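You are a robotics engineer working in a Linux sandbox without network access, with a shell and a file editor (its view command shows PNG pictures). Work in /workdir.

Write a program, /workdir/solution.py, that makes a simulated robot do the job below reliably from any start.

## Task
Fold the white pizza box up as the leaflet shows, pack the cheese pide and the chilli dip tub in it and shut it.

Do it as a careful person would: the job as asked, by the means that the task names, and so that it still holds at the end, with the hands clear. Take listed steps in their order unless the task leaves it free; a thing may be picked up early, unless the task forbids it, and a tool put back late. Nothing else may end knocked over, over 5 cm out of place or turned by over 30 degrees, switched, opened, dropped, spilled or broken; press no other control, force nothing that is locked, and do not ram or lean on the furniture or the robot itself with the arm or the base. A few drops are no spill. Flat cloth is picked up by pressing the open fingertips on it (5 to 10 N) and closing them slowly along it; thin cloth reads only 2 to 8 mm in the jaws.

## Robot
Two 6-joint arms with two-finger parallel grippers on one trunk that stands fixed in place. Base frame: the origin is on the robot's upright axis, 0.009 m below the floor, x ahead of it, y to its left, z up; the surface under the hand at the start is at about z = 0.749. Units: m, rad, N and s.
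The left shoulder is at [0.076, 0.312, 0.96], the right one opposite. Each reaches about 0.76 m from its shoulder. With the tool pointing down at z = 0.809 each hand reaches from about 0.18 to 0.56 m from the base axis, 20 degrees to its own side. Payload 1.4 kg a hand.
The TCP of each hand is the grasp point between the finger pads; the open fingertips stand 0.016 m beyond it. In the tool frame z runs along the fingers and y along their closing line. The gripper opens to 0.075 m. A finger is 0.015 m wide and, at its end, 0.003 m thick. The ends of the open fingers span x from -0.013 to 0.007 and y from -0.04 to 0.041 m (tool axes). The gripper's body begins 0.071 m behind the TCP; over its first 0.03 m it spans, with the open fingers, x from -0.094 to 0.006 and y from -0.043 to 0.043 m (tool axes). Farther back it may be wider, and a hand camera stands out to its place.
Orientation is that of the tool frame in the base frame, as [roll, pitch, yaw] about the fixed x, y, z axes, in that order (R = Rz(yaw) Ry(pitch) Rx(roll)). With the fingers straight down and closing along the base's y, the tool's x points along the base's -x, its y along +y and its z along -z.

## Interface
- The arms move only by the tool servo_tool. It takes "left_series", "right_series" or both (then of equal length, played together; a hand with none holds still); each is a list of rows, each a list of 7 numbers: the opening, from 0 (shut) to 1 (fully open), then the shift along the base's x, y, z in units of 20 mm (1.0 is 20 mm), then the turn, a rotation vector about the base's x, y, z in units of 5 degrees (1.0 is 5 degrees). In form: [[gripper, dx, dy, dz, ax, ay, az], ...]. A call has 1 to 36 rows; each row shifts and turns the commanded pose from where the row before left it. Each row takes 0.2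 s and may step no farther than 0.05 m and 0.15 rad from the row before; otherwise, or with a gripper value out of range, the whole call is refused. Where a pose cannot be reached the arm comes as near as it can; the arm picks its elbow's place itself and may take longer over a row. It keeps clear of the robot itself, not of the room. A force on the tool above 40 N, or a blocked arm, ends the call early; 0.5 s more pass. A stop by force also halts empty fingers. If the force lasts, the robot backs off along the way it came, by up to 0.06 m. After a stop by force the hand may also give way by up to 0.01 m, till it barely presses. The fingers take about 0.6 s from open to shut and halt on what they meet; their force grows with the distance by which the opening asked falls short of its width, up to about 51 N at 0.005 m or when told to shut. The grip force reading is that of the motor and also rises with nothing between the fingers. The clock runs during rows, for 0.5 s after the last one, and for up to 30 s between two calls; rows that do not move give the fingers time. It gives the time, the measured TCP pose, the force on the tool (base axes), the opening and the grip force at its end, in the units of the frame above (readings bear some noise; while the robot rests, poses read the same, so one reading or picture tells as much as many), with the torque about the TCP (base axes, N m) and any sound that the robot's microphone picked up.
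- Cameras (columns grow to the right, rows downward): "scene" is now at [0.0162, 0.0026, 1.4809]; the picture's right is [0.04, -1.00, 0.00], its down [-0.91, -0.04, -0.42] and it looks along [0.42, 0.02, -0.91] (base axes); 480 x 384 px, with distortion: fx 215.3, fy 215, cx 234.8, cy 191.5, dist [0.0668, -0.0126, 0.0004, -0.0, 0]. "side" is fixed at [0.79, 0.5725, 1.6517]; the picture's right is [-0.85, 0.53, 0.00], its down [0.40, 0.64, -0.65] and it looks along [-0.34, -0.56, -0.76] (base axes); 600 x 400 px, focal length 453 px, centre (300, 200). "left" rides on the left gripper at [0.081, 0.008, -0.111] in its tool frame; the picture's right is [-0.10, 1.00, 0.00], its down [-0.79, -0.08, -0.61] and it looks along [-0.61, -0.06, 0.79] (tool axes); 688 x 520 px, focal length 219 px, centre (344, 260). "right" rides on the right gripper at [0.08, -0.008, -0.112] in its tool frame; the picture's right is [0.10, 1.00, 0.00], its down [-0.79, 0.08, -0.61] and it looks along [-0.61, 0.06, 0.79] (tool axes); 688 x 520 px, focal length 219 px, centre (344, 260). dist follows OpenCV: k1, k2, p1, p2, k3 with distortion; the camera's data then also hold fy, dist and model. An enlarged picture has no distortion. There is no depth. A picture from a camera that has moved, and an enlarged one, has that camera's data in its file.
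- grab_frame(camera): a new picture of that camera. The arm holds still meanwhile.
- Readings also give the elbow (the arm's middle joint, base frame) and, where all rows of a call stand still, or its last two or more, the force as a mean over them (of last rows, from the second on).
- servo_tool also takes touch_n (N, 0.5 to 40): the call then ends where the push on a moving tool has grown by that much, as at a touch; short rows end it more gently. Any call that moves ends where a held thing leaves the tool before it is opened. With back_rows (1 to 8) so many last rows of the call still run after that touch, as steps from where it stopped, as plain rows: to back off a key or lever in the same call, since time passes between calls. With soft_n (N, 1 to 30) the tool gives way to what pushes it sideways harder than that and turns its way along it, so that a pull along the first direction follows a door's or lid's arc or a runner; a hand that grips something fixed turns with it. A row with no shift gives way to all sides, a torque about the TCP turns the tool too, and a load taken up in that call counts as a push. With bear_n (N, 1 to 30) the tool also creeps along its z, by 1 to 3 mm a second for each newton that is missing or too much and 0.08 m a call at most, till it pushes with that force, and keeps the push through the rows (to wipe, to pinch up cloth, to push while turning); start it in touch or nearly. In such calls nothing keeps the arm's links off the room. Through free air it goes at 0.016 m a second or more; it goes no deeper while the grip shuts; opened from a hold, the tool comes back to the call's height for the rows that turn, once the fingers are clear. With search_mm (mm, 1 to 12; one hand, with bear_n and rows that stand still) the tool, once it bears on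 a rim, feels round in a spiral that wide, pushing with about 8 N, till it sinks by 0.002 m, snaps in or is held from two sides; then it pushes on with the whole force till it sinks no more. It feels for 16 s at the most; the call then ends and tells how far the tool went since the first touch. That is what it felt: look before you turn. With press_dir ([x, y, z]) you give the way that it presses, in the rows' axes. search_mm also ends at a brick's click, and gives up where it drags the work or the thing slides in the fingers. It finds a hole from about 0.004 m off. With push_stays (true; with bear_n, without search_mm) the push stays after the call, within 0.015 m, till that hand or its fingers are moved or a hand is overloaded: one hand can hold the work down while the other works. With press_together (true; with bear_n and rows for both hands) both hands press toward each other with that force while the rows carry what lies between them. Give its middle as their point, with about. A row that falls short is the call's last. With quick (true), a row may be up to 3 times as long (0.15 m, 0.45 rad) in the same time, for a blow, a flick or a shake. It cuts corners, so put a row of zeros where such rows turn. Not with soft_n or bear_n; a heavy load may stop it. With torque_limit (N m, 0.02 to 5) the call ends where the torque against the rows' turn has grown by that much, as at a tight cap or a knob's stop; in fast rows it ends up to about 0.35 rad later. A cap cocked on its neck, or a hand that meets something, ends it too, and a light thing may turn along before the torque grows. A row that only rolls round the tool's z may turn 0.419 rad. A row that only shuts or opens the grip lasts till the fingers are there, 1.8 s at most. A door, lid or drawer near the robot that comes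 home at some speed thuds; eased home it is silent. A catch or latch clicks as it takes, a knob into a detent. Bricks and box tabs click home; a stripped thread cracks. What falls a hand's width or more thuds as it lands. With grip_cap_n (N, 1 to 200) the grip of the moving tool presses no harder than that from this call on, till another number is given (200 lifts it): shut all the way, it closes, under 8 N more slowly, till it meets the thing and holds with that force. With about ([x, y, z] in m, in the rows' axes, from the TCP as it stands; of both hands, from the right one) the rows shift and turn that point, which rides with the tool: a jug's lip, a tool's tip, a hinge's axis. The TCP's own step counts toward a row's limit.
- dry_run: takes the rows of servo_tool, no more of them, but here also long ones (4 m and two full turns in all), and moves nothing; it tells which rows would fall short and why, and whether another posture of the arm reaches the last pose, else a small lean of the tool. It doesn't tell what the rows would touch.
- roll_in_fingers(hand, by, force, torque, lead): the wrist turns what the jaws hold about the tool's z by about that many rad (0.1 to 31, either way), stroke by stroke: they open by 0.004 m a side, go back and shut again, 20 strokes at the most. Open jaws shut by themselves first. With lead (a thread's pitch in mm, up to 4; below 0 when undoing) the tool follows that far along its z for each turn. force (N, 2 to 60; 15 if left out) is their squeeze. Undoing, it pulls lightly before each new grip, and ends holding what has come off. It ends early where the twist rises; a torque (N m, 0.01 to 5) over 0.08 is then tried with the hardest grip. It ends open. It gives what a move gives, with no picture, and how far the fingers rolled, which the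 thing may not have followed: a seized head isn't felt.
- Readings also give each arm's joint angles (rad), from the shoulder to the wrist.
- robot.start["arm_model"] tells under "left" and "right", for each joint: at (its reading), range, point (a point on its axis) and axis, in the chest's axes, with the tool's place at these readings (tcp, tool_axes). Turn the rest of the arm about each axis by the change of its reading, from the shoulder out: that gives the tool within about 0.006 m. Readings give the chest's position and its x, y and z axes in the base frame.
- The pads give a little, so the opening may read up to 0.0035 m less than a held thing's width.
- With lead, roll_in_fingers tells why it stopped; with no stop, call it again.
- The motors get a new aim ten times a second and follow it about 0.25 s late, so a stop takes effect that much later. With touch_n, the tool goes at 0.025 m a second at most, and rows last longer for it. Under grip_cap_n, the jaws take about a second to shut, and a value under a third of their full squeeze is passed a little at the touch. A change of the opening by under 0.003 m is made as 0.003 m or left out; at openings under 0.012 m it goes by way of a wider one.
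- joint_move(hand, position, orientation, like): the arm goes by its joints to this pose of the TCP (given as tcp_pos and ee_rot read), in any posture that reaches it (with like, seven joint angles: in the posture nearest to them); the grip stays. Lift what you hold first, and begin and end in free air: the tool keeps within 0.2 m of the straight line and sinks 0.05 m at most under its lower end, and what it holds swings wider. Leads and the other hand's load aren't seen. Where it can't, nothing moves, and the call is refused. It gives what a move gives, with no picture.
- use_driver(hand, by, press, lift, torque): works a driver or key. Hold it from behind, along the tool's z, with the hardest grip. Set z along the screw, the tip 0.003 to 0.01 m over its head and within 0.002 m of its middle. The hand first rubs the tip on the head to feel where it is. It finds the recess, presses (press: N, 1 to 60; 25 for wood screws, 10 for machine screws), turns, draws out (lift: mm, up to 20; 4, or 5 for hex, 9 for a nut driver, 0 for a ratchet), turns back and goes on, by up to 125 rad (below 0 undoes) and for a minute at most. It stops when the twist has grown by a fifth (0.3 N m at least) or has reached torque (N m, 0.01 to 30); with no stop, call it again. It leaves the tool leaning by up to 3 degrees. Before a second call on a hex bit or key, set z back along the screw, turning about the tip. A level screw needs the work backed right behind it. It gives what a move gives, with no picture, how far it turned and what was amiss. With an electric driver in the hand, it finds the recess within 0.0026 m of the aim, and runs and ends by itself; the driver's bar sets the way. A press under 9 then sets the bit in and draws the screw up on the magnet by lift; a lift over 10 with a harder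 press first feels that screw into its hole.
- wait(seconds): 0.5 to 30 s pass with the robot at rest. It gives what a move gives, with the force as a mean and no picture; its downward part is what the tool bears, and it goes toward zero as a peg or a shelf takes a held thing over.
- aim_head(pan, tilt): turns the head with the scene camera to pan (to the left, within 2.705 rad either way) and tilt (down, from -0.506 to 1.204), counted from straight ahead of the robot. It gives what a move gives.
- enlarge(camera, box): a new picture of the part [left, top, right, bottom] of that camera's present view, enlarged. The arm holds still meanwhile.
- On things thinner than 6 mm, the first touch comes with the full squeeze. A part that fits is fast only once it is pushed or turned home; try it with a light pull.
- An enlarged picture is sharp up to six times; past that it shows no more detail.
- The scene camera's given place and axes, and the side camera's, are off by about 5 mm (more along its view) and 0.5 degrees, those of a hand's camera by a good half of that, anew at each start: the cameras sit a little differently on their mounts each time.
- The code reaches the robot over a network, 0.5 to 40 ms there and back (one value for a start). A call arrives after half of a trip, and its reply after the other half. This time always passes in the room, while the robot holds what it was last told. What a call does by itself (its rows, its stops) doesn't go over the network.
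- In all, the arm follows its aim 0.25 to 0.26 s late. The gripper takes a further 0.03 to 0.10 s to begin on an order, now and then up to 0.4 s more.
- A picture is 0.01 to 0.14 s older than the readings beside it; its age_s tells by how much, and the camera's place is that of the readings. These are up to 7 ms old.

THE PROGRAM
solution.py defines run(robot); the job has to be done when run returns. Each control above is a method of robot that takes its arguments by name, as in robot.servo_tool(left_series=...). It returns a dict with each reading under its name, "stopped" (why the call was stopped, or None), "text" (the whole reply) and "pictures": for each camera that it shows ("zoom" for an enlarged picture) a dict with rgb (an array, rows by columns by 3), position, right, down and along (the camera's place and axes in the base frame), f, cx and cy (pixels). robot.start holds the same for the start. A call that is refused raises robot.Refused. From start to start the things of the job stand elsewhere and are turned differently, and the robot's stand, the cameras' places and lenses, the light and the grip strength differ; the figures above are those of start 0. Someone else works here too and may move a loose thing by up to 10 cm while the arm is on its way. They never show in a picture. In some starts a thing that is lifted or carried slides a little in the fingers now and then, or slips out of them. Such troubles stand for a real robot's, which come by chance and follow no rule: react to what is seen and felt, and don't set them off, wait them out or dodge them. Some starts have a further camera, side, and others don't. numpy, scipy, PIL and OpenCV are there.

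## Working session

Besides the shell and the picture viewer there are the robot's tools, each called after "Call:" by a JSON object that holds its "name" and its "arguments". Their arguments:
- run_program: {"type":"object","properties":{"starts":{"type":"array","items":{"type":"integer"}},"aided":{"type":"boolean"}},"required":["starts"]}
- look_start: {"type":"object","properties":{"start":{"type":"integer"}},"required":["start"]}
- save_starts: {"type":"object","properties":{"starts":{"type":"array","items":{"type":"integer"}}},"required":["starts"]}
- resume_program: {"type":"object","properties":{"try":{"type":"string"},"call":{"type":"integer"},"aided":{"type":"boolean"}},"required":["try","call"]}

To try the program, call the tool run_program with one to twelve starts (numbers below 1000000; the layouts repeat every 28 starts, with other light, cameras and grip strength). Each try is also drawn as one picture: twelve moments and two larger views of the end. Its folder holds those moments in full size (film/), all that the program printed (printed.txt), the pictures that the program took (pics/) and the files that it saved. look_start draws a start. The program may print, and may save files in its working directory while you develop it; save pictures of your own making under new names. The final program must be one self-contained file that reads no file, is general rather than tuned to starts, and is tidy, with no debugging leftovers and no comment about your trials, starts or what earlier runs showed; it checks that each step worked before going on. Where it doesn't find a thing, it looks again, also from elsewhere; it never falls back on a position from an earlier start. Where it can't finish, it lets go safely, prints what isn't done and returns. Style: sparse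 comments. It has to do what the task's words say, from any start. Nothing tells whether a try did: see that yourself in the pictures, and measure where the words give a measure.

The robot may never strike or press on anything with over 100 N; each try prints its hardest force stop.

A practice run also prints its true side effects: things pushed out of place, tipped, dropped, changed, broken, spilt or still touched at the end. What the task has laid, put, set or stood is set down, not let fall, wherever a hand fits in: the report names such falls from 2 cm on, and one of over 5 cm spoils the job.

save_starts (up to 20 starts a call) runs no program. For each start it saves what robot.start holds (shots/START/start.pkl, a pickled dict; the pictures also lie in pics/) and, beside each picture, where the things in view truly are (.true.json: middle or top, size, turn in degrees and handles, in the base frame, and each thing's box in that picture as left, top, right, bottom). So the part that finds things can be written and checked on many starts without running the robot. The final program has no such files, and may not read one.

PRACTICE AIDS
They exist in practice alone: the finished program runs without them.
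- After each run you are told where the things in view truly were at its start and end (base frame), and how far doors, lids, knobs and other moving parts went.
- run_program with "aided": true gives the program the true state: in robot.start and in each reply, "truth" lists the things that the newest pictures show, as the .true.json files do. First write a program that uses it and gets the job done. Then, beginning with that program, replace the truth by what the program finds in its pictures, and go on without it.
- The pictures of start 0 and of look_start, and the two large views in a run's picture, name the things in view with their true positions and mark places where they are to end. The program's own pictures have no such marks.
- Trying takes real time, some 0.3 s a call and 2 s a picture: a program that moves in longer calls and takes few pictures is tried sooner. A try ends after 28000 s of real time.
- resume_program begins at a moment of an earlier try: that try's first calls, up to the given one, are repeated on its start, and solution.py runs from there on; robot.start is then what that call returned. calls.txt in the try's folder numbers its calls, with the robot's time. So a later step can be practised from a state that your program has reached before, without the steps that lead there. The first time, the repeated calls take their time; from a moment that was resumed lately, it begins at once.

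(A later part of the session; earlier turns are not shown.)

Call:
{"name": "run_program", "arguments": {"starts": [3,4,11,12,14,16,21,26,27,28,29,30], "aided": true}}

```text
start 3: the program ran to its end; ended at 1015 s after 455 calls; force stops 0; side effects: none; picture: runs/078_start3/film.png
truly, at the start (base frame, m): white pizza box middle [0.435, 0.117, 0.739], turned 86.0 degrees; cheese pide middle [0.277, 0.417, 0.754], turned 29.0 degrees; white pizza box inside top [0.434, 0.117, 0.74], turned 86.0 degrees; chilli dip tub middle [0.423, -0.166, 0.753], turned 81.0 degrees; white pizza box right back ear middle [0.351, 0.266, 0.739], turned to 0.0 degrees (shut 90.0, open 0.0); white pizza box right lid wing middle [0.258, 0.262, 0.739], turned to 0.0 degrees (shut 90.0, open 0.0); white pizza box back wall middle [0.341, 0.122, 0.739], turned to -0.0 degrees (shut 90.0, open 0.0); white pizza box lid middle [0.252, 0.128, 0.739], turned to 0.0 degrees (shut 90.0, open 0.0); white pizza box right side middle [0.444, 0.261, 0.739], turned to 0.0 degrees (shut 90.0, open 0.0); white pizza box lid flap middle [0.168, 0.133, 0.739], turned to 0.0 degrees (shut 90.0, open 0.0); pide board middle [0.277, 0.417, 0.74], turned -59.0 degrees; white pizza box right front ear middle [0.541, 0.255, 0.739], turned to -0.0 degrees (shut 90.0, open 0.0); white pizza box front wall middle [0.529, 0.111, 0.739], turned to -0.0 degrees (shut 90.0, open 0.0); white pizza box left lid wing middle [0.241, -0.006, 0.739], turned to 0.0 degrees (shut 90.0, open 0.0); white pizza box left back ear middle [0.333, -0.021, 0.739], turned to 0.0 degrees (shut 90.0, open 0.0); white pizza box wall top middle [0.555, 0.109, 0.739], turned to -0.0 degrees (shut 90.0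, open 0.0)
truly, at the end (base frame, m): white pizza box middle [0.382, -0.007, 0.739], turned -90.0 degrees; cheese pide middle [0.375, -0.002, 0.751], turned -96.0 degrees; white pizza box inside top [0.384, -0.007, 0.74], turned -90.0 degrees; chilli dip tub middle [0.415, -0.077, 0.756], turned 50.0 degrees; pide board middle [0.277, 0.417, 0.74], turned -59.0 degrees
truly, parts that move: white pizza box right back ear turns from 90 (shut) to 0 (open) degrees: 0 at the start, -27.9 to 155.2 on the way, 89.4 at the end; white pizza box right lid wing turns from 90 (shut) to 0 (open) degrees: 0 at the start, 0 to 144.7 on the way, 87.6 at the end; white pizza box back wall turns from 90 (shut) to 0 (open) degrees: -0 at the start, -1 to 90.6 on the way, 88.6 at the end; white pizza box lid turns from 90 (shut) to 0 (open) degrees: 0 at the start, -1.2 to 94.3 on the way, 94.1 at the end; white pizza box right side turns from 90 (shut) to 0 (open) degrees: 0 at the start, 0 to 146.4 on the way, 89.7 at the end; white pizza box lid flap turns from 90 (shut) to 0 (open) degrees: 0 at the start, -16.1 to 126.5 on the way, 85.5 at the end; white pizza box right front ear turns from 90 (shut) to 0 (open) degrees: -0 at the start, -27.9 to 152.4 on the way, 89.6 at the end; white pizza box front wall turns from 90 (shut) to 0 (open) degrees: -0 at the start, -0 to 91.3 on the way, 89.4 at the end

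start 4: the program ran to its end; ended at 997 s after 438 calls; force stops 0; side effects: none; picture: runs/078_start4/film.png
truly, at the start (base frame, m): white pizza box middle [0.296, 0.021, 0.734], turned -102.0 degrees; cheese pide middle [0.548, 0.318, 0.75], turned -40.0 degrees; white pizza box inside top [0.297, 0.02, 0.736], turned -102.0 degrees; chilli dip tub middle [0.374, -0.263, 0.749], turned 135.0 degrees; pide board middle [0.548, 0.318, 0.736], turned -128.0 degrees; white pizza box right back ear middle [0.356, -0.14, 0.734], turned to 0.0 degrees (shut 90.0, open 0.0); white pizza box right side middle [0.265, -0.12, 0.734], turned to 0.0 degrees (shut 90.0, open 0.0); white pizza box left front ear middle [0.232, 0.182, 0.734], turned to 0.0 degrees (shut 90.0, open 0.0); white pizza box left side middle [0.327, 0.161, 0.734], turned to 0.0 degrees (shut 90.0, open 0.0); white pizza box right lid wing middle [0.449, -0.15, 0.734], turned to 0.0 degrees (shut 90.0, open 0.0)
truly, at the end (base frame, m): white pizza box middle [0.375, 0.0, 0.734], turned -93.0 degrees; cheese pide middle [0.367, 0.011, 0.747], turned -102.0 degrees; white pizza box inside top [0.377, 0.0, 0.736], turned -93.0 degrees; chilli dip tub middle [0.398, -0.075, 0.752], turned 151.0 degrees
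truly, parts that move: white pizza box right back ear turns from 90 (shut) to 0 (open) degrees: 0 at the start, -27.9 to 147.8 on the way, 89.4 at the end; white pizza box right side turns from 90 (shut) to 0 (open) degrees: 0 at the start, 0 to 146.6 on the way, 90.9 at the end; white pizza box left front ear turns from 90 (shut) to 0 (open) degrees: 0 at the start, -15.4 to 152.5 on the way, 89.6 at the end; white pizza box left side turns from 90 (shut) to 0 (open) degrees: 0 at the start, 0 to 141.7 on the way, 89.7 at the end; white pizza box right lid wing turns from 90 (shut) to 0 (open) degrees: 0 at the start, 0 to 146 on the way, 87.8 at the end; white pizza box left back ear turns from 90 (shut) to 0 (open) degrees: 0 at the start, -15.3 to 153.7 on the way, 90 at the end; white pizza box back wall turns from 90 (shut) to 0 (open) degrees: -0 at the start, -0.9 to 89.5 on the way, 88 at the end; white pizza box left lid wing turns from 90 (shut) to 0 (open) degrees: 0 at the start, 0 to 147.6 on the way, 87.8 at the end

start 11: the program ran to its end; ended at 695 s after 336 calls; force stops 0; side effects: none; picture: runs/078_start11/film.png
truly, at the start (base frame, m): white pizza box middle [0.381, -0.014, 0.748], turned -75.0 degrees; cheese pide middle [0.431, 0.243, 0.764], turned 15.0 degrees; white pizza box inside top [0.382, -0.013, 0.75], turned -75.0 degrees; chilli dip tub middle [0.248, -0.238, 0.763], turned -171.0 degrees; white pizza box right front ear middle [0.323, -0.178, 0.748], turned to -0.0 degrees (shut 90.0, open 0.0); white pizza box front wall middle [0.289, -0.037, 0.748], turned to -0.0 degrees (shut 90.0, open 0.0); white pizza box wall top middle [0.264, -0.044, 0.748], turned to -0.0 degrees (shut 90.0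, open 0.0); white pizza box right side middle [0.417, -0.153, 0.748], turned to 0.0 degrees (shut 90.0, open 0.0); white pizza box inner wall middle [0.24, -0.05, 0.748], turned to -0.0 degrees (shut 90.0, open 0.0); white pizza box right back ear middle [0.507, -0.13, 0.748], turned to 0.0 degrees (shut 90.0, open 0.0); white pizza box back wall middle [0.472, 0.01, 0.748], turned to -0.0 degrees (shut 90.0, open 0.0); white pizza box left front ear middle [0.251, 0.101, 0.748], turned to -0.0 degrees (shut 90.0, open 0.0); white pizza box left side middle [0.344, 0.126, 0.748], turned to 0.0 degrees (shut 90.0, open 0.0); white pizza box right lid wing middle [0.594, -0.097, 0.748], turned to 0.0 degrees (shut 90.0, open 0.0); pide board middle [0.431, 0.243, 0.75], turned -73.0 degrees; white pizza box lid middle [0.558, 0.032, 0.748], turned to -0.0 degrees (shut 90.0, open 0.0)
truly, at the end (base frame, m): white pizza box middle [0.398, -0.069, 0.748], turned -89.0 degrees; cheese pide middle [0.431, 0.243, 0.764], turned 15.0 degrees; white pizza box inside top [0.4, -0.069, 0.75], turned -89.0 degrees; chilli dip tub middle [0.277, -0.365, 0.763], turned 99.0 degrees; white pizza box right front ear middle [0.325, -0.174, 0.779], turned to 75.0 degrees (shut 90.0, open 0.0); white pizza box right side middle [0.401, -0.198, 0.77], turned to 70.6 degrees (shut 90.0, open 0.0); pide board middle [0.431, 0.243, 0.75], turned -73.0 degrees
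truly, parts that move: white pizza box right front ear turns from 90 (shut) to 0 (open) degrees: -0 at the start, -27.9 to 158.3 on the way, 75 at the end; white pizza box front wall turns from 90 (shut) to 0 (open) degrees: -0 at the start, -0 to 91.5 on the way, 40.4 at the end; white pizza box wall top turns from 90 (shut) to 0 (open) degrees: -0 at the start, -0 to 96.4 on the way, 21.9 at the end; white pizza box right side turns from 90 (shut) to 0 (open) degrees: 0 at the start, 0 to 146.6 on the way, 70.6 at the end; white pizza box inner wall turns from 90 (shut) to 0 (open) degrees: -0 at the start, -0 to 95.9 on the way, 18.3 at the end; white pizza box right back ear turns from 90 (shut) to 0 (open) degrees: 0 at the start, -27.9 to 149.8 on the way, 86.5 at the end; white pizza box back wall turns from 90 (shut) to 0 (open) degrees: -0 at the start, -0.9 to 1.1 on the way, -0 at the end; white pizza box left front ear turns from 90 (shut) to 0 (open) degrees: -0 at the start, -18.4 to 153.3 on the way, 89.9 at the end
Trouble (roll the front wall over the ears): the left hand is held up
Trouble (roll the front wall over the ears): the right hand is held up

start 12: the program ran to its end; ended at 1032 s after 455 calls; force stops 0; side effects: none; picture: runs/078_start12/film.png
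truly, at the start (base frame, m): white pizza box middle [0.321, 0.065, 0.735], turned -123.0 degrees; cheese pide middle [0.357, 0.358, 0.75], turned 1.0 degrees; white pizza box inside top [0.323, 0.064, 0.736], turned -123.0 degrees; chilli dip tub middle [0.396, -0.276, 0.749], turned 99.0 degrees; white pizza box right side middle [0.242, -0.056, 0.735], turned to 0.0 degrees (shut 90.0, open 0.0); white pizza box left side middle [0.401, 0.185, 0.735], turned to 0.0 degrees (shut 90.0, open 0.0); white pizza box left front ear middle [0.32, 0.238, 0.735], turned to -0.0 degrees (shut 90.0, open 0.0); white pizza box right back ear middle [0.32, -0.107, 0.735], turned to 0.0 degrees (shut 90.0, open 0.0); white pizza box right front ear middle [0.161, -0.002, 0.735], turned to -0.0 degrees (shut 90.0, open 0.0); white pizza box front wall middle [0.243, 0.117, 0.735], turned to -0.0 degrees (shut 90.0, open 0.0); white pizza box left back ear middle [0.479, 0.133, 0.735], turned to 0.0 degrees (shut 90.0, open 0.0); white pizza box wall top middle [0.221, 0.131, 0.735], turned to -0.0 degrees (shut 90.0, open 0.0); white pizza box back wall middle [0.4, 0.013, 0.735], turned to -0.0 degrees (shut 90.0, open 0.0); white pizza box inner wall middle [0.2, 0.145, 0.735], turned to -0.0 degrees (shut 90.0, open 0.0); white pizza box right lid wing middle [0.403, -0.15, 0.735], turned to 0.0 degrees (shut 90.0, open 0.0); pide board middle [0.357, 0.358, 0.736], turned -87.0 degrees
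truly, at the end (base frame, m): white pizza box middle [0.395, 0.01, 0.735], turned -91.0 degrees; cheese pide middle [0.395, 0.017, 0.747], turned -97.0 degrees; white pizza box inside top [0.397, 0.01, 0.736], turned -91.0 degrees; chilli dip tub middle [0.428, -0.063, 0.752], turned 98.0 degrees; pide board middle [0.357, 0.358, 0.736], turned -87.0 degrees
truly, parts that move: white pizza box right side turns from 90 (shut) to 0 (open) degrees: 0 at the start, 0 to 149.1 on the way, 89.9 at the end; white pizza box left side turns from 90 (shut) to 0 (open) degrees: 0 at the start, 0 to 142.5 on the way, 89.7 at the end; white pizza box left front ear turns from 90 (shut) to 0 (open) degrees: -0 at the start, -18.1 to 157.8 on the way, 89.6 at the end; white pizza box right back ear turns from 90 (shut) to 0 (open) degrees: 0 at the start, -38.3 to 153.5 on the way, 89.4 at the end; white pizza box right front ear turns from 90 (shut) to 0 (open) degrees: -0 at the start, -38.4 to 157.3 on the way, 89.6 at the end; white pizza box front wall turns from 90 (shut) to 0 (open) degrees: -0 at the start, -0 to 91.5 on the way, 89.3 at the end; white pizza box left back ear turns from 90 (shut) to 0 (open) degrees: 0 at the start, -18.1 to 154.5 on the way, 89.8 at the end; white pizza box wall top turns from 90 (shut) to 0 (open) degrees: -0 at the start, -0 to 97.8 on the way, 87.8 at the end

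start 14: the program ran to its end; ended at 1035 s after 461 calls; force stops 0; side effects: none; picture: runs/078_start14/film.png
truly, at the start (base frame, m): white pizza box middle [0.499, 0.091, 0.736], turned 115.0 degrees; cheese pide middle [0.468, 0.42, 0.751], turned -165.0 degrees; white pizza box inside top [0.498, 0.09, 0.737], turned 115.0 degrees; chilli dip tub middle [0.342, -0.26, 0.75], turned -60.0 degrees; white pizza box left lid wing middle [0.389, -0.11, 0.736], turned to 0.0 degrees (shut 90.0, open 0.0); white pizza box lid flap middle [0.257, -0.024, 0.736], turned to 0.0 degrees (shut 90.0, open 0.0); white pizza box lid middle [0.334, 0.012, 0.736], turned to 0.0 degrees (shut 90.0, open 0.0); white pizza box left back ear middle [0.477, -0.079, 0.736], turned to 0.0 degrees (shut 90.0, open 0.0); white pizza box back wall middle [0.414, 0.05, 0.736], turned to -0.0 degrees (shut 90.0, open 0.0); white pizza box right lid wing middle [0.274, 0.132, 0.736], turned to 0.0 degrees (shut 90.0, open 0.0); white pizza box left side middle [0.561, -0.039, 0.736], turned to 0.0 degrees (shut 90.0, open 0.0); white pizza box right back ear middle [0.353, 0.181, 0.736], turned to 0.0 degrees (shut 90.0, open 0.0); pide board middle [0.468, 0.42, 0.737], turned 107.0 degrees; white pizza box right side middle [0.437, 0.221, 0.736], turned to 0.0 degrees (shut 90.0, open 0.0); white pizza box left front ear middle [0.649, 0.002, 0.736], turned to -0.0 degrees (shut 90.0, open 0.0); white pizza box front wall middle [0.585, 0.131, 0.736], turned to -0.0 degrees (shut 90.0, open 0.0)
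truly, at the end (base frame, m): white pizza box middle [0.372, 0.0, 0.736], turned -92.0 degrees; cheese pide middle [0.366, 0.017, 0.748], turned 79.0 degrees; white pizza box inside top [0.374, 0.0, 0.737], turned -92.0 degrees; chilli dip tub middle [0.399, -0.07, 0.753], turned -41.0 degrees; pide board middle [0.468, 0.42, 0.737], turned 107.0 degrees
truly, parts that move: white pizza box left lid wing turns from 90 (shut) to 0 (open) degrees: 0 at the start, 0 to 146.1 on the way, 87.6 at the end; white pizza box lid flap turns from 90 (shut) to 0 (open) degrees: 0 at the start, -10.7 to 126 on the way, 85.2 at the end; white pizza box lid turns from 90 (shut) to 0 (open) degrees: 0 at the start, -1.2 to 94.6 on the way, 94.6 at the end; white pizza box left back ear turns from 90 (shut) to 0 (open) degrees: 0 at the start, -23.5 to 152.4 on the way, 89.8 at the end; white pizza box back wall turns from 90 (shut) to 0 (open) degrees: -0 at the start, -0.9 to 90.3 on the way, 88.3 at the end; white pizza box right lid wing turns from 90 (shut) to 0 (open) degrees: 0 at the start, 0 to 146.8 on the way, 87.8 at the end; white pizza box left side turns from 90 (shut) to 0 (open) degrees: 0 at the start, 0 to 144.5 on the way, 89.6 at the end; white pizza box right back ear turns from 90 (shut) to 0 (open) degrees: 0 at the start, -27.6 to 147.4 on the way, 89.5 at the end

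start 16: the program ran to its end; ended at 1060 s after 467 calls; force stops 0; side effects: none; picture: runs/078_start16/film.png
truly, at the start (base frame, m): white pizza box middle [0.383, 0.071, 0.748], turned 105.0 degrees; cheese pide middle [0.424, 0.549, 0.764], turned -39.0 degrees; white pizza box inside top [0.381, 0.071, 0.75], turned 105.0 degrees; chilli dip tub middle [0.374, -0.157, 0.763], turned -125.0 degrees; white pizza box right side middle [0.346, 0.21, 0.748], turned to 0.0 degrees (shut 90.0, open 0.0); white pizza box right back ear middle [0.256, 0.186, 0.748], turned to 0.0 degrees (shut 90.0, open 0.0); white pizza box right front ear middle [0.44, 0.235, 0.748], turned to 0.0 degrees (shut 90.0, open 0.0); white pizza box right lid wing middle [0.169, 0.153, 0.748], turned to 0.0 degrees (shut 90.0, open 0.0); white pizza box back wall middle [0.292, 0.047, 0.748], turned to -0.0 degrees (shut 90.0, open 0.0); white pizza box front wall middle [0.474, 0.095, 0.748], turned to -0.0 degrees (shut 90.0, open 0.0); white pizza box wall top middle [0.499, 0.102, 0.748], turned to -0.0 degrees (shut 90.0, open 0.0); white pizza box lid middle [0.206, 0.024, 0.748], turned to -0.0 degrees (shut 90.0, open 0.0); white pizza box inner wall middle [0.524, 0.108, 0.748], turned to -0.0 degrees (shut 90.0, open 0.0); white pizza box left lid wing middle [0.238, -0.106, 0.748], turned to 0.0 degrees (shut 90.0, open 0.0); white pizza box left back ear middle [0.329, -0.092, 0.748], turned to 0.0 degrees (shut 90.0, open 0.0); white pizza box lid flap middle [0.124, 0.002, 0.748], turned to -0.0 degrees (shut 90.0, open 0.0)
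truly, at the end (base frame, m): white pizza box middle [0.367, -0.006, 0.748], turned -95.0 degrees; cheese pide middle [0.367, 0.003, 0.761], turned -102.0 degrees; white pizza box inside top [0.369, -0.006, 0.75], turned -95.0 degrees; chilli dip tub middle [0.395, -0.08, 0.766], turned -159.0 degrees; pide board middle [0.424, 0.549, 0.75], turned -127.0 degrees
truly, parts that move: white pizza box right side turns from 90 (shut) to 0 (open) degrees: 0 at the start, 0 to 147.8 on the way, 89.7 at the end; white pizza box right back ear turns from 90 (shut) to 0 (open) degrees: 0 at the start, -33.1 to 154 on the way, 90.4 at the end; white pizza box right front ear turns from 90 (shut) to 0 (open) degrees: 0 at the start, -33.2 to 152.6 on the way, 89.6 at the end; white pizza box right lid wing turns from 90 (shut) to 0 (open) degrees: 0 at the start, 0 to 147.1 on the way, 87.6 at the end; white pizza box back wall turns from 90 (shut) to 0 (open) degrees: -0 at the start, -0.9 to 89.8 on the way, 88.1 at the end; white pizza box front wall turns from 90 (shut) to 0 (open) degrees: -0 at the start, -0 to 91.1 on the way, 89.4 at the end; white pizza box wall top turns from 90 (shut) to 0 (open) degrees: -0 at the start, -0.1 to 97.6 on the way, 85.8 at the end; white pizza box lid turns from 90 (shut) to 0 (open) degrees: -0 at the start, -0.6 to 94.7 on the way, 94.7 at the end

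start 21: the program ran to its end; ended at 958 s after 431 calls; force stops 0; side effects: none; picture: runs/078_start21/film.png
truly, at the start (base frame, m): white pizza box middle [0.422, -0.096, 0.749], turned -102.0 degrees; cheese pide middle [0.508, 0.236, 0.765], turned 167.0 degrees; white pizza box inside top [0.424, -0.097, 0.751], turned -102.0 degrees; chilli dip tub middle [0.372, -0.317, 0.764], turned -107.0 degrees; white pizza box right side middle [0.391, -0.237, 0.749], turned to 0.0 degrees (shut 90.0, open 0.0); white pizza box right front ear middle [0.297, -0.216, 0.749], turned to -0.0 degrees (shut 90.0, open 0.0); white pizza box right back ear middle [0.483, -0.257, 0.749], turned to 0.0 degrees (shut 90.0, open 0.0); white pizza box front wall middle [0.33, -0.076, 0.749], turned to -0.0 degrees (shut 90.0, open 0.0); white pizza box wall top middle [0.305, -0.07, 0.749], turned to -0.0 degrees (shut 90.0, open 0.0); white pizza box inner wall middle [0.28, -0.065, 0.749], turned to -0.0 degrees (shut 90.0, open 0.0); white pizza box back wall middle [0.514, -0.117, 0.749], turned to -0.0 degrees (shut 90.0, open 0.0); white pizza box right lid wing middle [0.575, -0.267, 0.749], turned to 0.0 degrees (shut 90.0, open 0.0); white pizza box lid middle [0.601, -0.136, 0.749], turned to -0.0 degrees (shut 90.0, open 0.0); pide board middle [0.508, 0.236, 0.751], turned 79.0 degrees; white pizza box left side middle [0.453, 0.044, 0.749], turned to 0.0 degrees (shut 90.0, open 0.0); white pizza box left front ear middle [0.359, 0.065, 0.749], turned to -0.0 degrees (shut 90.0, open 0.0)
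truly, at the end (base frame, m): white pizza box middle [0.358, 0.005, 0.749], turned -93.0 degrees; cheese pide middle [0.356, 0.014, 0.762], turned 81.0 degrees; white pizza box inside top [0.36, 0.005, 0.751], turned -93.0 degrees; chilli dip tub middle [0.385, -0.064, 0.767], turned -110.0 degrees
truly, parts that move: white pizza box right side turns from 90 (shut) to 0 (open) degrees: 0 at the start, 0 to 147.4 on the way, 90.1 at the end; white pizza box right front ear turns from 90 (shut) to 0 (open) degrees: -0 at the start, -31.6 to 152.6 on the way, 89.6 at the end; white pizza box right back ear turns from 90 (shut) to 0 (open) degrees: 0 at the start, -31.5 to 155.6 on the way, 89.4 at the end; white pizza box front wall turns from 90 (shut) to 0 (open) degrees: -0 at the start, -0 to 91.5 on the way, 89.3 at the end; white pizza box wall top turns from 90 (shut) to 0 (open) degrees: -0 at the start, -0 to 98.1 on the way, 89.6 at the end; white pizza box inner wall turns from 90 (shut) to 0 (open) degrees: -0 at the start, -0 to 110.1 on the way, 89.5 at the end; white pizza box back wall turns from 90 (shut) to 0 (open) degrees: -0 at the start, -0.9 to 90.3 on the way, 87.6 at the end; white pizza box right lid wing turns from 90 (shut) to 0 (open) degrees: 0 at the start, 0 to 148.3 on the way, 88.3 at the end

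start 26: the program ran to its end; ended at 755 s after 352 calls; force stops 0; side effects: none; picture: runs/078_start26/film.png
truly, at the start (base frame, m): white pizza box middle [0.44, 0.039, 0.743], turned -67.0 degrees; cheese pide middle [0.572, 0.343, 0.758], turned -163.0 degrees; white pizza box inside top [0.441, 0.04, 0.744], turned -67.0 degrees; chilli dip tub middle [0.458, -0.224, 0.757], turned 105.0 degrees; white pizza box inner wall middle [0.306, -0.018, 0.743], turned to -0.0 degrees (shut 90.0, open 0.0); white pizza box wall top middle [0.329, -0.008, 0.743], turned to -0.0 degrees (shut 90.0, open 0.0); white pizza box front wall middle [0.353, 0.002, 0.743], turned to -0.0 degrees (shut 90.0, open 0.0); white pizza box right front ear middle [0.407, -0.131, 0.743], turned to -0.0 degrees (shut 90.0, open 0.0); white pizza box right side middle [0.496, -0.093, 0.743], turned to 0.0 degrees (shut 90.0, open 0.0); white pizza box left front ear middle [0.294, 0.134, 0.743], turned to -0.0 degrees (shut 90.0, open 0.0); white pizza box back wall middle [0.526, 0.077, 0.743], turned to -0.0 degrees (shut 90.0, open 0.0); white pizza box right back ear middle [0.582, -0.056, 0.743], turned to 0.0 degrees (shut 90.0, open 0.0); white pizza box left side middle [0.383, 0.172, 0.743], turned to 0.0 degrees (shut 90.0, open 0.0); white pizza box left back ear middle [0.469, 0.209, 0.743], turned to 0.0 degrees (shut 90.0, open 0.0); white pizza box lid middle [0.608, 0.112, 0.743], turned to -0.0 degrees (shut 90.0, open 0.0); white pizza box right lid wing middle [0.663, -0.01, 0.743], turned to 0.0 degrees (shut 90.0, open 0.0)
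truly, at the end (base frame, m): white pizza box middle [0.384, 0.006, 0.743], turned -90.0 degrees; cheese pide middle [0.572, 0.343, 0.758], turned -163.0 degrees; white pizza box inside top [0.386, 0.006, 0.744], turned -90.0 degrees; chilli dip tub middle [0.458, -0.224, 0.757], turned 105.0 degrees
truly, parts that move: white pizza box inner wall turns from 90 (shut) to 0 (open) degrees: -0 at the start, -0 to 110.5 on the way, 92.7 at the end; white pizza box wall top turns from 90 (shut) to 0 (open) degrees: -0 at the start, -0 to 93.2 on the way, 86.4 at the end; white pizza box front wall turns from 90 (shut) to 0 (open) degrees: -0 at the start, -0 to 91.5 on the way, 89.4 at the end; white pizza box right front ear turns from 90 (shut) to 0 (open) degrees: -0 at the start, -23 to 152.2 on the way, 89.6 at the end; white pizza box right side turns from 90 (shut) to 0 (open) degrees: 0 at the start, 0 to 144.3 on the way, 90.1 at the end; white pizza box left front ear turns from 90 (shut) to 0 (open) degrees: -0 at the start, -18.1 to 153.2 on the way, 89.6 at the end; white pizza box back wall turns from 90 (shut) to 0 (open) degrees: -0 at the start, -0.9 to 90.4 on the way, 44.5 at the end; white pizza box right back ear turns from 90 (shut) to 0 (open) degrees: 0 at the start, -23 to 150.8 on the way, 89.8 at the end
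Trouble (fold the left wing): no way for the hand within reach
Trouble (fold the left wing): no way for the hand within reach
Trouble (fold the left wing): no way for the hand within reach
Trouble (fold the left wing): no way for the hand within reach

start 27: the program ran to its end; ended at 992 s after 439 calls; force stops 0; side effects: none; picture: runs/078_start27/film.png
truly, at the start (base frame, m): white pizza box middle [0.429, 0.151, 0.734], turned -81.0 degrees; cheese pide middle [0.439, 0.486, 0.749], turned 140.0 degrees; white pizza box inside top [0.431, 0.152, 0.735], turned -81.0 degrees; chilli dip tub middle [0.401, -0.09, 0.748], turned -53.0 degrees; white pizza box left front ear middle [0.31, 0.278, 0.734], turned to -0.0 degrees (shut 90.0, open 0.0); white pizza box left side middle [0.405, 0.294, 0.734], turned to 0.0 degrees (shut 90.0, open 0.0); pide board middle [0.439, 0.486, 0.735], turned 52.0 degrees; white pizza box left back ear middle [0.498, 0.309, 0.734], turned to 0.0 degrees (shut 90.0, open 0.0); white pizza box front wall middle [0.336, 0.136, 0.734], turned to -0.0 degrees (shut 90.0, open 0.0); white pizza box wall top middle [0.31, 0.132, 0.734], turned to -0.0 degrees (shut 90.0, open 0.0); white pizza box inner wall middle [0.286, 0.127, 0.734], turned to 0.0 degrees (shut 90.0, open 0.0); white pizza box left lid wing middle [0.591, 0.314, 0.734], turned to 0.0 degrees (shut 90.0, open 0.0); white pizza box back wall middle [0.522, 0.167, 0.734], turned to -0.0 degrees (shut 90.0, open 0.0); white pizza box lid middle [0.61, 0.181, 0.734], turned to 0.0 degrees (shut 90.0, open 0.0); white pizza box right front ear middle [0.357, -0.007, 0.734], turned to -0.0 degrees (shut 90.0, open 0.0); white pizza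 box right side middle [0.453, 0.009, 0.734], turned to 0.0 degrees (shut 90.0, open 0.0)
truly, at the end (base frame, m): white pizza box middle [0.378, 0.003, 0.734], turned -92.0 degrees; cheese pide middle [0.378, 0.01, 0.746], turned 83.0 degrees; white pizza box inside top [0.38, 0.003, 0.735], turned -92.0 degrees; chilli dip tub middle [0.407, -0.07, 0.751], turned -85.0 degrees; pide board middle [0.439, 0.486, 0.735], turned 52.0 degrees
truly, parts that move: white pizza box left front ear turns from 90 (shut) to 0 (open) degrees: -0 at the start, -14.5 to 152.6 on the way, 89.6 at the end; white pizza box left side turns from 90 (shut) to 0 (open) degrees: 0 at the start, 0 to 141.3 on the way, 89.9 at the end; white pizza box left back ear turns from 90 (shut) to 0 (open) degrees: 0 at the start, -14.4 to 153 on the way, 90 at the end; white pizza box front wall turns from 90 (shut) to 0 (open) degrees: -0 at the start, -0 to 91.5 on the way, 89.3 at the end; white pizza box wall top turns from 90 (shut) to 0 (open) degrees: -0 at the start, -0 to 97.9 on the way, 86.9 at the end; white pizza box inner wall turns from 90 (shut) to 0 (open) degrees: 0 at the start, 0 to 109.4 on the way, 92.2 at the end; white pizza box left lid wing turns from 90 (shut) to 0 (open) degrees: 0 at the start, 0 to 149 on the way, 88.6 at the end; white pizza box back wall turns from 90 (shut) to 0 (open) degrees: -0 at the start, -0.8 to 89.9 on the way, 88.6 at the end

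start 28: the program ran to its end; ended at 1043 s after 454 calls; force stops 0; side effects: none; picture: runs/078_start28/film.png
truly, at the start (base frame, m): white pizza box middle [0.357, 0.023, 0.751], turned -119.0 degrees; cheese pide middle [0.429, 0.323, 0.767], turned -116.0 degrees; white pizza box inside top [0.359, 0.022, 0.753], turned -119.0 degrees; chilli dip tub middle [0.379, -0.265, 0.766], turned -159.0 degrees; white pizza box right side middle [0.287, -0.103, 0.751], turned to 0.0 degrees (shut 90.0, open 0.0); white pizza box right back ear middle [0.368, -0.149, 0.751], turned to 0.0 degrees (shut 90.0, open 0.0); white pizza box right front ear middle [0.202, -0.055, 0.751], turned to -0.0 degrees (shut 90.0, open 0.0); white pizza box right lid wing middle [0.454, -0.185, 0.751], turned to 0.0 degrees (shut 90.0, open 0.0); white pizza box back wall middle [0.439, -0.024, 0.751], turned to -0.0 degrees (shut 90.0, open 0.0); white pizza box front wall middle [0.275, 0.069, 0.751], turned to -0.0 degrees (shut 90.0, open 0.0); white pizza box lid middle [0.517, -0.067, 0.751], turned to -0.0 degrees (shut 90.0, open 0.0); white pizza box wall top middle [0.253, 0.082, 0.751], turned to -0.0 degrees (shut 90.0, open 0.0); white pizza box inner wall middle [0.231, 0.094, 0.751], turned to -0.0 degrees (shut 90.0, open 0.0); pide board middle [0.429, 0.323, 0.753], turned 156.0 degrees; white pizza box lid flap middle [0.591, -0.109, 0.751], turned to 0.0 degrees (shut 90.0, open 0.0); white pizza box left side middle [0.428, 0.148, 0.751], turned to 0.0 degrees (shut 90.0, open 0.0)
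truly, at the end (base frame, m): white pizza box middle [0.366, -0.005, 0.751], turned -92.0 degrees; cheese pide middle [0.364, 0.0, 0.764], turned 82.0 degrees; white pizza box inside top [0.367, -0.005, 0.753], turned -92.0 degrees; chilli dip tub middle [0.398, -0.078, 0.769], turned -160.0 degrees; pide board middle [0.429, 0.323, 0.753], turned 156.0 degrees
truly, parts that move: white pizza box right side turns from 90 (shut) to 0 (open) degrees: 0 at the start, 0 to 146.6 on the way, 90.1 at the end; white pizza box right back ear turns from 90 (shut) to 0 (open) degrees: 0 at the start, -27.9 to 154.7 on the way, 89.4 at the end; white pizza box right front ear turns from 90 (shut) to 0 (open) degrees: -0 at the start, -27.9 to 158 on the way, 89.6 at the end; white pizza box right lid wing turns from 90 (shut) to 0 (open) degrees: 0 at the start, 0 to 146.8 on the way, 87.7 at the end; white pizza box back wall turns from 90 (shut) to 0 (open) degrees: -0 at the start, -0.9 to 90.5 on the way, 89 at the end; white pizza box front wall turns from 90 (shut) to 0 (open) degrees: -0 at the start, -0 to 91.5 on the way, 89.3 at the end; white pizza box lid turns from 90 (shut) to 0 (open) degrees: -0 at the start, -0.8 to 93.9 on the way, 93.6 at the end; white pizza box wall top turns from 90 (shut) to 0 (open) degrees: -0 at the start, -0 to 97.6 on the way, 87.9 at the end

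start 29: the program ran to its end; ended at 1032 s after 453 calls; force stops 0; side effects: none; picture: runs/078_start29/film.png
truly, at the start (base frame, m): white pizza box middle [0.426, 0.102, 0.732], turned -81.0 degrees; cheese pide middle [0.324, 0.422, 0.748], turned -149.0 degrees; white pizza box inside top [0.428, 0.102, 0.734], turned -81.0 degrees; chilli dip tub middle [0.295, -0.131, 0.747], turned -69.0 degrees; white pizza box left side middle [0.403, 0.244, 0.732], turned to 0.0 degrees (shut 90.0, open 0.0); white pizza box right front ear middle [0.354, -0.056, 0.732], turned to -0.0 degrees (shut 90.0, open 0.0); white pizza box inner wall middle [0.283, 0.078, 0.732], turned to 0.0 degrees (shut 90.0, open 0.0); pide board middle [0.324, 0.422, 0.734], turned 123.0 degrees; white pizza box wall top middle [0.308, 0.082, 0.732], turned to -0.0 degrees (shut 90.0, open 0.0); white pizza box left front ear middle [0.307, 0.228, 0.732], turned to -0.0 degrees (shut 90.0, open 0.0); white pizza box front wall middle [0.333, 0.087, 0.732], turned to -0.0 degrees (shut 90.0, open 0.0); white pizza box left back ear middle [0.495, 0.259, 0.732], turned to 0.0 degrees (shut 90.0, open 0.0); white pizza box right side middle [0.45, -0.04, 0.732], turned to 0.0 degrees (shut 90.0, open 0.0); white pizza box left lid wing middle [0.588, 0.265, 0.732], turned to 0.0 degrees (shut 90.0, open 0.0); white pizza box back wall middle [0.519, 0.117, 0.732], turned to -0.0 degrees (shut 90.0, open 0.0); white pizza box right back ear middle [0.542, -0.025, 0.732], turned to 0.0 degrees (shut 90.0, open 0.0)
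truly, at the end (base frame, m): white pizza box middle [0.367, 0.004, 0.732], turned -91.0 degrees; cheese pide middle [0.364, 0.011, 0.745], turned 83.0 degrees; white pizza box inside top [0.368, 0.004, 0.734], turned -91.0 degrees; chilli dip tub middle [0.399, -0.067, 0.75], turned -161.0 degrees; pide board middle [0.324, 0.422, 0.734], turned 123.0 degrees
truly, parts that move: white pizza box left side turns from 90 (shut) to 0 (open) degrees: 0 at the start, 0 to 142.6 on the way, 89.6 at the end; white pizza box right front ear turns from 90 (shut) to 0 (open) degrees: -0 at the start, -68.8 to 158.2 on the way, 89.6 at the end; white pizza box inner wall turns from 90 (shut) to 0 (open) degrees: 0 at the start, 0 to 109.7 on the way, 90.6 at the end; white pizza box wall top turns from 90 (shut) to 0 (open) degrees: -0 at the start, -0 to 98 on the way, 88.5 at the end; white pizza box left front ear turns from 90 (shut) to 0 (open) degrees: -0 at the start, -18.4 to 152.9 on the way, 89.6 at the end; white pizza box front wall turns from 90 (shut) to 0 (open) degrees: -0 at the start, -0 to 91.6 on the way, 89.3 at the end; white pizza box left back ear turns from 90 (shut) to 0 (open) degrees: 0 at the start, -18.4 to 151.6 on the way, 89.5 at the end; white pizza box right side turns from 90 (shut) to 0 (open) degrees: 0 at the start, 0 to 157.8 on the way, 90.1 at the end

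start 30: the program ran to its end; ended at 944 s after 422 calls; force stops 0; side effects: none; picture: runs/078_start30/film.png
truly, at the start (base frame, m): white pizza box middle [0.384, 0.061, 0.747], turned -103.0 degrees; cheese pide middle [0.397, 0.396, 0.763], turned -73.0 degrees; white pizza box inside top [0.385, 0.061, 0.749], turned -103.0 degrees; chilli dip tub middle [0.461, -0.186, 0.762], turned -146.0 degrees; white pizza box left front ear middle [0.321, 0.223, 0.747], turned to -0.0 degrees (shut 90.0, open 0.0); white pizza box left side middle [0.415, 0.202, 0.747], turned to 0.0 degrees (shut 90.0, open 0.0); white pizza box left back ear middle [0.507, 0.181, 0.747], turned to 0.0 degrees (shut 90.0, open 0.0); white pizza box front wall middle [0.292, 0.082, 0.747], turned to -0.0 degrees (shut 90.0, open 0.0); white pizza box wall top middle [0.267, 0.087, 0.747], turned to -0.0 degrees (shut 90.0, open 0.0); white pizza box inner wall middle [0.242, 0.093, 0.747], turned to -0.0 degrees (shut 90.0, open 0.0); pide board middle [0.397, 0.396, 0.749], turned -161.0 degrees; white pizza box back wall middle [0.476, 0.04, 0.747], turned to -0.0 degrees (shut 90.0, open 0.0); white pizza box left lid wing middle [0.595, 0.151, 0.747], turned to 0.0 degrees (shut 90.0, open 0.0); white pizza box lid middle [0.563, 0.021, 0.747], turned to -0.0 degrees (shut 90.0, open 0.0); white pizza box right front ear middle [0.258, -0.058, 0.747], turned to -0.0 degrees (shut 90.0, open 0.0); white pizza box right side middle [0.352, -0.08, 0.747], turned to 0.0 degrees (shut 90.0, open 0.0)
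truly, at the end (base frame, m): white pizza box middle [0.371, 0.011, 0.747], turned -92.0 degrees; cheese pide middle [0.368, 0.02, 0.76], turned -99.0 degrees; white pizza box inside top [0.373, 0.01, 0.749], turned -92.0 degrees; chilli dip tub middle [0.4, -0.061, 0.765], turned -148.0 degrees; pide board middle [0.397, 0.396, 0.749], turned -161.0 degrees
truly, parts that move: white pizza box left front ear turns from 90 (shut) to 0 (open) degrees: -0 at the start, -27.5 to 152.4 on the way, 89.6 at the end; white pizza box left side turns from 90 (shut) to 0 (open) degrees: 0 at the start, 0 to 145.9 on the way, 89.5 at the end; white pizza box left back ear turns from 90 (shut) to 0 (open) degrees: 0 at the start, -27.5 to 152.6 on the way, 90 at the end; white pizza box front wall turns from 90 (shut) to 0 (open) degrees: -0 at the start, -0 to 91 on the way, 89.3 at the end; white pizza box wall top turns from 90 (shut) to 0 (open) degrees: -0 at the start, -0 to 97.5 on the way, 87.2 at the end; white pizza box inner wall turns from 90 (shut) to 0 (open) degrees: -0 at the start, -0 to 110.5 on the way, 91.8 at the end; white pizza box back wall turns from 90 (shut) to 0 (open) degrees: -0 at the start, -0.9 to 90.3 on the way, 89.1 at the end; white pizza box left lid wing turns from 90 (shut) to 0 (open) degrees: 0 at the start, 0 to 148.1 on the way, 88.1 at the end
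```

```bash
cd /workdir; tools/sum 078
```

```text
start3 | 455 shut the box t 1015 real 1262 | again:RB 
      LS88 RS90 RF90 RB89 LF90 LB87 front90 rim90 inner89 back89 lid94 RW86 flap86 LW89
start4 | 438 shut the box t 997 real 1241 | again:RF again:LB again:back 
      LS88 RS90 RF90 RB90 LF90 LB91 front88 rim90 inner89 back86 lid95 RW87 flap85 LW88
start11 | 251 fold the front t 547 real 634 | again:RF again:RB again:roll the front [301 stopped in row 1 (left hand): the held thing left the tool; the commanded pose is n] [303 stopped in row 1 (left hand): the held thing left the tool; the commanded pose is n] [306 stopped in row 2 (left hand): the held thing left the tool; the commanded pose is n] 
    ERR after CP 251 fold the front: Failed('the left hand is held up') [('roll_front', 1497), ('play', 814)]
    again:roll the front 
    ERR after CP 251 fold the front: Failed('the right hand is held up') [('roll_front', 1498), ('hand_over', 1327), ('play', 814)]
    again:roll the front 
    ERR after CP 251 fold the front: Failed('it did not work in 3 tries') [('work', 1771), ('achieve', 1730)]
    
      LS85 RS74 RF69 RB86 LF90 LB86 front41 rim22 inner18
start12 | 455 shut the box t 1032 real 1291 | again:RF again:LF again:LB again:flap 
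      LS88 RS90 RF90 RB90 LF90 LB90 front90 rim89 inner92 back88 lid95 LW89 RW88 flap85
start14 | 461 shut the box t 1035 real 1283 | again:LB 
      LS88 RS90 RF90 RB90 LF90 LB90 front89 rim90 inner92 back88 lid94 LW87 RW88 flap85
start16 | 467 shut the box t 1060 real 1305 | again:RB again:LB 
      LS90 RS90 RF90 RB89 LF90 LB92 front88 rim86 inner93 back86 lid95 LW88 RW88 flap85
start21 | 431 shut the box t 958 real 1184 | again:RB 
      LS88 RS90 RF90 RB89 LF90 LB87 front90 rim90 inner90 back86 lid95 RW88 flap84 LW86
start26 | 337 fold the right wing t 728 real 932 | again:RB again:LB 
    ERR after CP 337 fold the right wing: Failed('no way for the hand within reach') [('fold_wing', 1642), ('turn_in', 1628), ('best', 745)]
    again:Lwing 
    ERR after CP 337 fold the right wing: Failed('no way for the hand within reach') [('fold_wing', 1642), ('turn_in', 1628), ('best', 745)]
    again:Lwing 
    ERR after CP 337 fold the right wing: Failed('no way for the hand within reach') [('fold_wing', 1642), ('turn_in', 1628), ('best', 745)]
    again:Lwing 
    ERR after CP 337 fold the right wing: Failed('no way for the hand within reach') [('fold_wing', 1642), ('turn_in', 1628), ('best', 745)]
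    again:Lwing 
    ERR after CP 337 fold the right wing: Failed('it did not work in 4 tries') [('work', 1777), ('fold', 1733), ('achieve', 1730)]
    
      RS90 RF90 RB90 LS90 LF90 LB91 front89 rim86 inner92 back45 lid7 RW88 flap-1
start27 | 439 shut the box t 992 real 1249 | again:RB again:LB 
      LS88 RS90 RF90 RB91 LF90 LB90 front90 rim88 inner93 back89 lid94 LW89 RW86 flap86
start28 | 454 shut the box t 1043 real 1301 | again:RF again:RB again:LB 
      LS90 RS90 RF90 RB90 LF90 LB92 front89 rim90 inner92 back89 lid94 RW88 flap86 LW86
start29 | 453 shut the box t 1032 real 1291 | again:RF again:RB again:LB 
      LS88 RS91 RF90 RB89 LF90 LB90 front90 rim90 inner91 back89 lid94 LW86 RW89 flap87
start30 | 422 shut the box t 944 real 1203 | again:LB 
      LS90 RS89 RF90 RB90 LF90 LB91 front89 rim88 inner92 back89 lid94 RW89 flap86 LW88
```

```bash
cd /workdir && tools/seg 078_26 'CP.*move the box' 'AGAIN' | cut -c1-190 | sed 's/ RS=.*LB=[0-9/?]*//' | tail -22; echo; tools/seg 078_11 'CP.*left back ear' | cut -c1-200 | head -70
```

```text
== CP 322 fold the back t 679 real 852
 plan right 11 #0
 plan left 5 #1
 sight left 282 284 2.2
 l.grip (80 -65 25) e(0 3 3) F(-1 0 -12) g9 inner=92 box+[2 1 0 0 0]
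 r.grip (140 160 104) e(3 1 -5) F(0 0 0) g12 back=50
 r.lift (140 61 139) e(3 2 1) F(-1 1 -2) g3 lid=7 RW=30 box+[2 1 2 1 1]
 clamp 53.8 0.0023
 r.fold (92 78 135) e(-4 -7 0) F(0 1 -2) g2 back=71 lid=14 flap=-11 RW=148
 r.ease (114 121 130) e(-1 -1 1) F(0 0 0) back=45 lid=7 flap=-1 RW=88 box+[ 0 -1 -2 -2 -1]
 l.leave (80 -69 60) e(0 -1 -2) F(1 0 2) rim=86
 look 337 289/358 [378. 2.] -90 [-6. -4.] front=90/89 rim=90/86 inner=90/93 back=34/44 lid=17/7 RS=89/90 RF=93/90 RB=89/90 RW=85/88 LS=89/89 LF=91/90 
== CP 337 fold the right wing t 728 real 932
 why 0 left reach -0.38 start [ 0.02 1.31 0.24 1.62 0.78 -0.67]
 why 3 left reach -0.38 start [ 0.02 1.31 0.24 1.62 0.78 -0.67]
 why 6 left reach 0.0 down [ 0.07 1.13 0.57 1.32 0.9 -0.43]
 why 9 left reach -0.31 down [ 0.04 1.32 0.24 1.58 0.78 -0.64]
 why 12 left reach -0.04 start [ 0.05 1.15 0.49 1.39 0.9 -0.45]
 why 15 left reach -0.04 start [ 0.05 1.15 0.49 1.39 0.9 -0.45]
ERROR Failed('no way for the hand within reach') [('fold_wing', 1642), ('turn_in', 1628), ('best', 745)]
 look 340 278/359 [379. 2.] -90 [-5. -4.] front=90/89 rim=90/86 inner=90/93 back=33/44 lid=17/7 RS=89/90 RF=93/90 RB=89/90 RW=85/88 LS=89/89 LF=91/90 
AGAIN fold the left wing

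== CP 240 fold the left back ear t 516 real 595
 plan right 5 #1
 sight right 264 263 2.2
 r.fold (122 18 91) e(-2 3 3) F(2 -3 -6) g2 front=60 box+[16 2 62 2 60]
 r.ease (126 19 21) e(1 3 2) F(0 -1 0) g3 front=32 box+[-16 -3 -58 -1 -58]
 r.leave (126 13 64) e(2 -3 -6) F(0 1 2) RB=86 box+[ 0 1 -4 0 -2]
 look 251 434/461 [386. -72.] -84 [-8. -2.] front=33/32 RS=81/82 RF=95/92 RB=88/86 LS=81/82 LF=91/89 LB=86/86
== CP 251 fold the front t 547 real 634
 plan left 17 #0
 plan right 5 #0
 plan right 9 #22
 sight left 202 204 3.9
 l.down (18 -164 42) e(-2 1 5) F(-2 0 -3) r.press (121 11 4) e(0 3 1) F(0 0 -20) g2 RS=90
 l.tip (16 -68 90) e(-4 3 6) F(0 2 -2) front=88 rim=6 inner=5
 l.fold (15 -42 22) e(-5 -1 2) F(0 -4 -4) rim=96 inner=48 RF=90 LS=90
 l.squeeze (18 -56 16) e(-2 8 1) F(0 -1 0) g14 front=90 rim=74 inner=96
 l.seat (17 -55 17) e(-3 9 7) F(-1 0 -10) g15 
 r.press (70 -65 51) e(0 0 2) F(0 0 -28) 
 l.ease (20 -56 10) e(0 8 0) F(-1 -1 0) rim=76 inner=94
 r.leave (71 -68 85) e(1 -3 -4) F(1 0 2) front=53 rim=55 inner=55 RS=88 LS=85
 look 289 277/372 [386. -74.] -84 [-8. -3.] front=53/53 rim=90/55 inner=90/55 RS=89/88 RF=95/90 RB=88/86 LS=89/85 LF=91/88 LB=86/86
 look 290 278/331 [386. -74.] -84 [-8. -3.] front=54/53 rim=58/55 inner=58/55 RS=89/88 RF=95/90 RB=88/86 LS=89/85 LF=91/88 LB=86/86
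 look 291 280/331 [386. -74.] -84 [-8. -3.] front=54/53 rim=58/55 inner=58/55 RS=89/88 RF=95/90 RB=88/86 LS=89/85 LF=91/88 LB=86/86
 look 292 284/331 [386. -74.] -84 [-8. -3.] front=54/53 rim=58/55 inner=58/55 RS=89/88 RF=95/90 RB=88/86 LS=89/85 LF=91/88 LB=86/86
AGAIN roll the front wall over the ears
 plan left 24 #0
 plan right 7 #0
 plan right 9 #22
 sight left 189 188 3.4
 l.down (20 -64 57) e(0 1 3) F(-1 1 -2) g43 r.press (121 11 4) e(0 3 1) F(0 0 -21) g2 box+[ 0 -2 0 0 0]
 l.tip (21 -38 52) e(1 -1 13) F(-4 5 -10) front=60
 !! 301 stopped in row 1 (left hand): the held thing left the tool; the commanded pose is now the measured one
 !! 303 stopped in row 1 (left hand): the held thing left the tool; the commanded pose is now the measured one
 l.fold (33 -62 16) e(13 -21 -4) F(-3 3 -4) front=54 rim=37 inner=40 box+[0 2 0 0 0]
 !! 306 stopped in row 2 (left hand): the held thing left the tool; the commanded pose is now the measured one
 l.squeeze (29 -69 29) e(9 -5 14) F(-5 2 -10) g3 front=90 rim=4 inner=0
 l.seat (28 -68 31) e(8 -4 21) F(-6 2 -20) g3 
ERROR Failed('the left hand is held up') [('roll_front', 1497), ('play', 814)]
 look 314 255/396 [402. -66.] -89 [-9. -5.] front=54/52 rim=90/30 inner=90/24 RS=89/86 RF=95/90 RB=88/86 LS=89/85 LF=91/90 LB=86/86
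 look 315 249/357 [402. -65.] -89 [-9. -4.] front=55/52 rim=58/30 inner=58/24 RS=89/86 RF=95/90 RB=88/86 LS=89/85 LF=91/90 LB=86/86
AGAIN roll the front wall over the ears
 plan left 24 #0
 plan right 7 #0
 plan right 9 #22
 sight left 146 163 6.8
 l.down (17 -58 59) e(-3 7 6) F(0 0 -1) r.press (122 13 4) e(0 5 1) F(-1 0 -20) g2 front=34 rim=26 inner=23 RS=90 box+[11 6 0 -3 0]
 l.tip (25 -23 40) e(5 13 0) F(0 -1 1) front=36
 l.fold (24 -44 18) e(4 -2 -2) F(0 -1 0) front=41 rim=22 inner=18
 l.squeeze (26 -66 8) e(6 -2 -7) F(1 -1 1) 
 l.seat (28 -67 5) e(8 -3 -5) F(0 0 -7) 
 r.leave (126 8 61) e(4 0 -9) F(-1 0 4) RS=88
 r.press (108 -68 4) e(38 -3 -45) F(0 -2 -3) RS=74 RF=69
ERROR Failed('the right hand is held up') [('roll_front', 1498), ('hand_over', 1327), ('play', 814)]
 look 335 261/371 [390. -70.] -89 [-8. -1.] front=55/40 rim=90/22 inner=90/18 RS=89/71 RF=95/75 RB=88/86 LS=89/85 LF=91/90 LB=86/86
 look 336 242/332 [390. -72.] -88 [-8. -3.] front=52/40 rim=58/22 inner=58/18 RS=89/71 RF=95/75 RB=88/86 LS=89/85 LF=91/90 LB=86/86
AGAIN roll the front wall over the ears
ERROR Failed('it did not work in 3 tries') [('work', 1771), ('achieve', 1730)]
```

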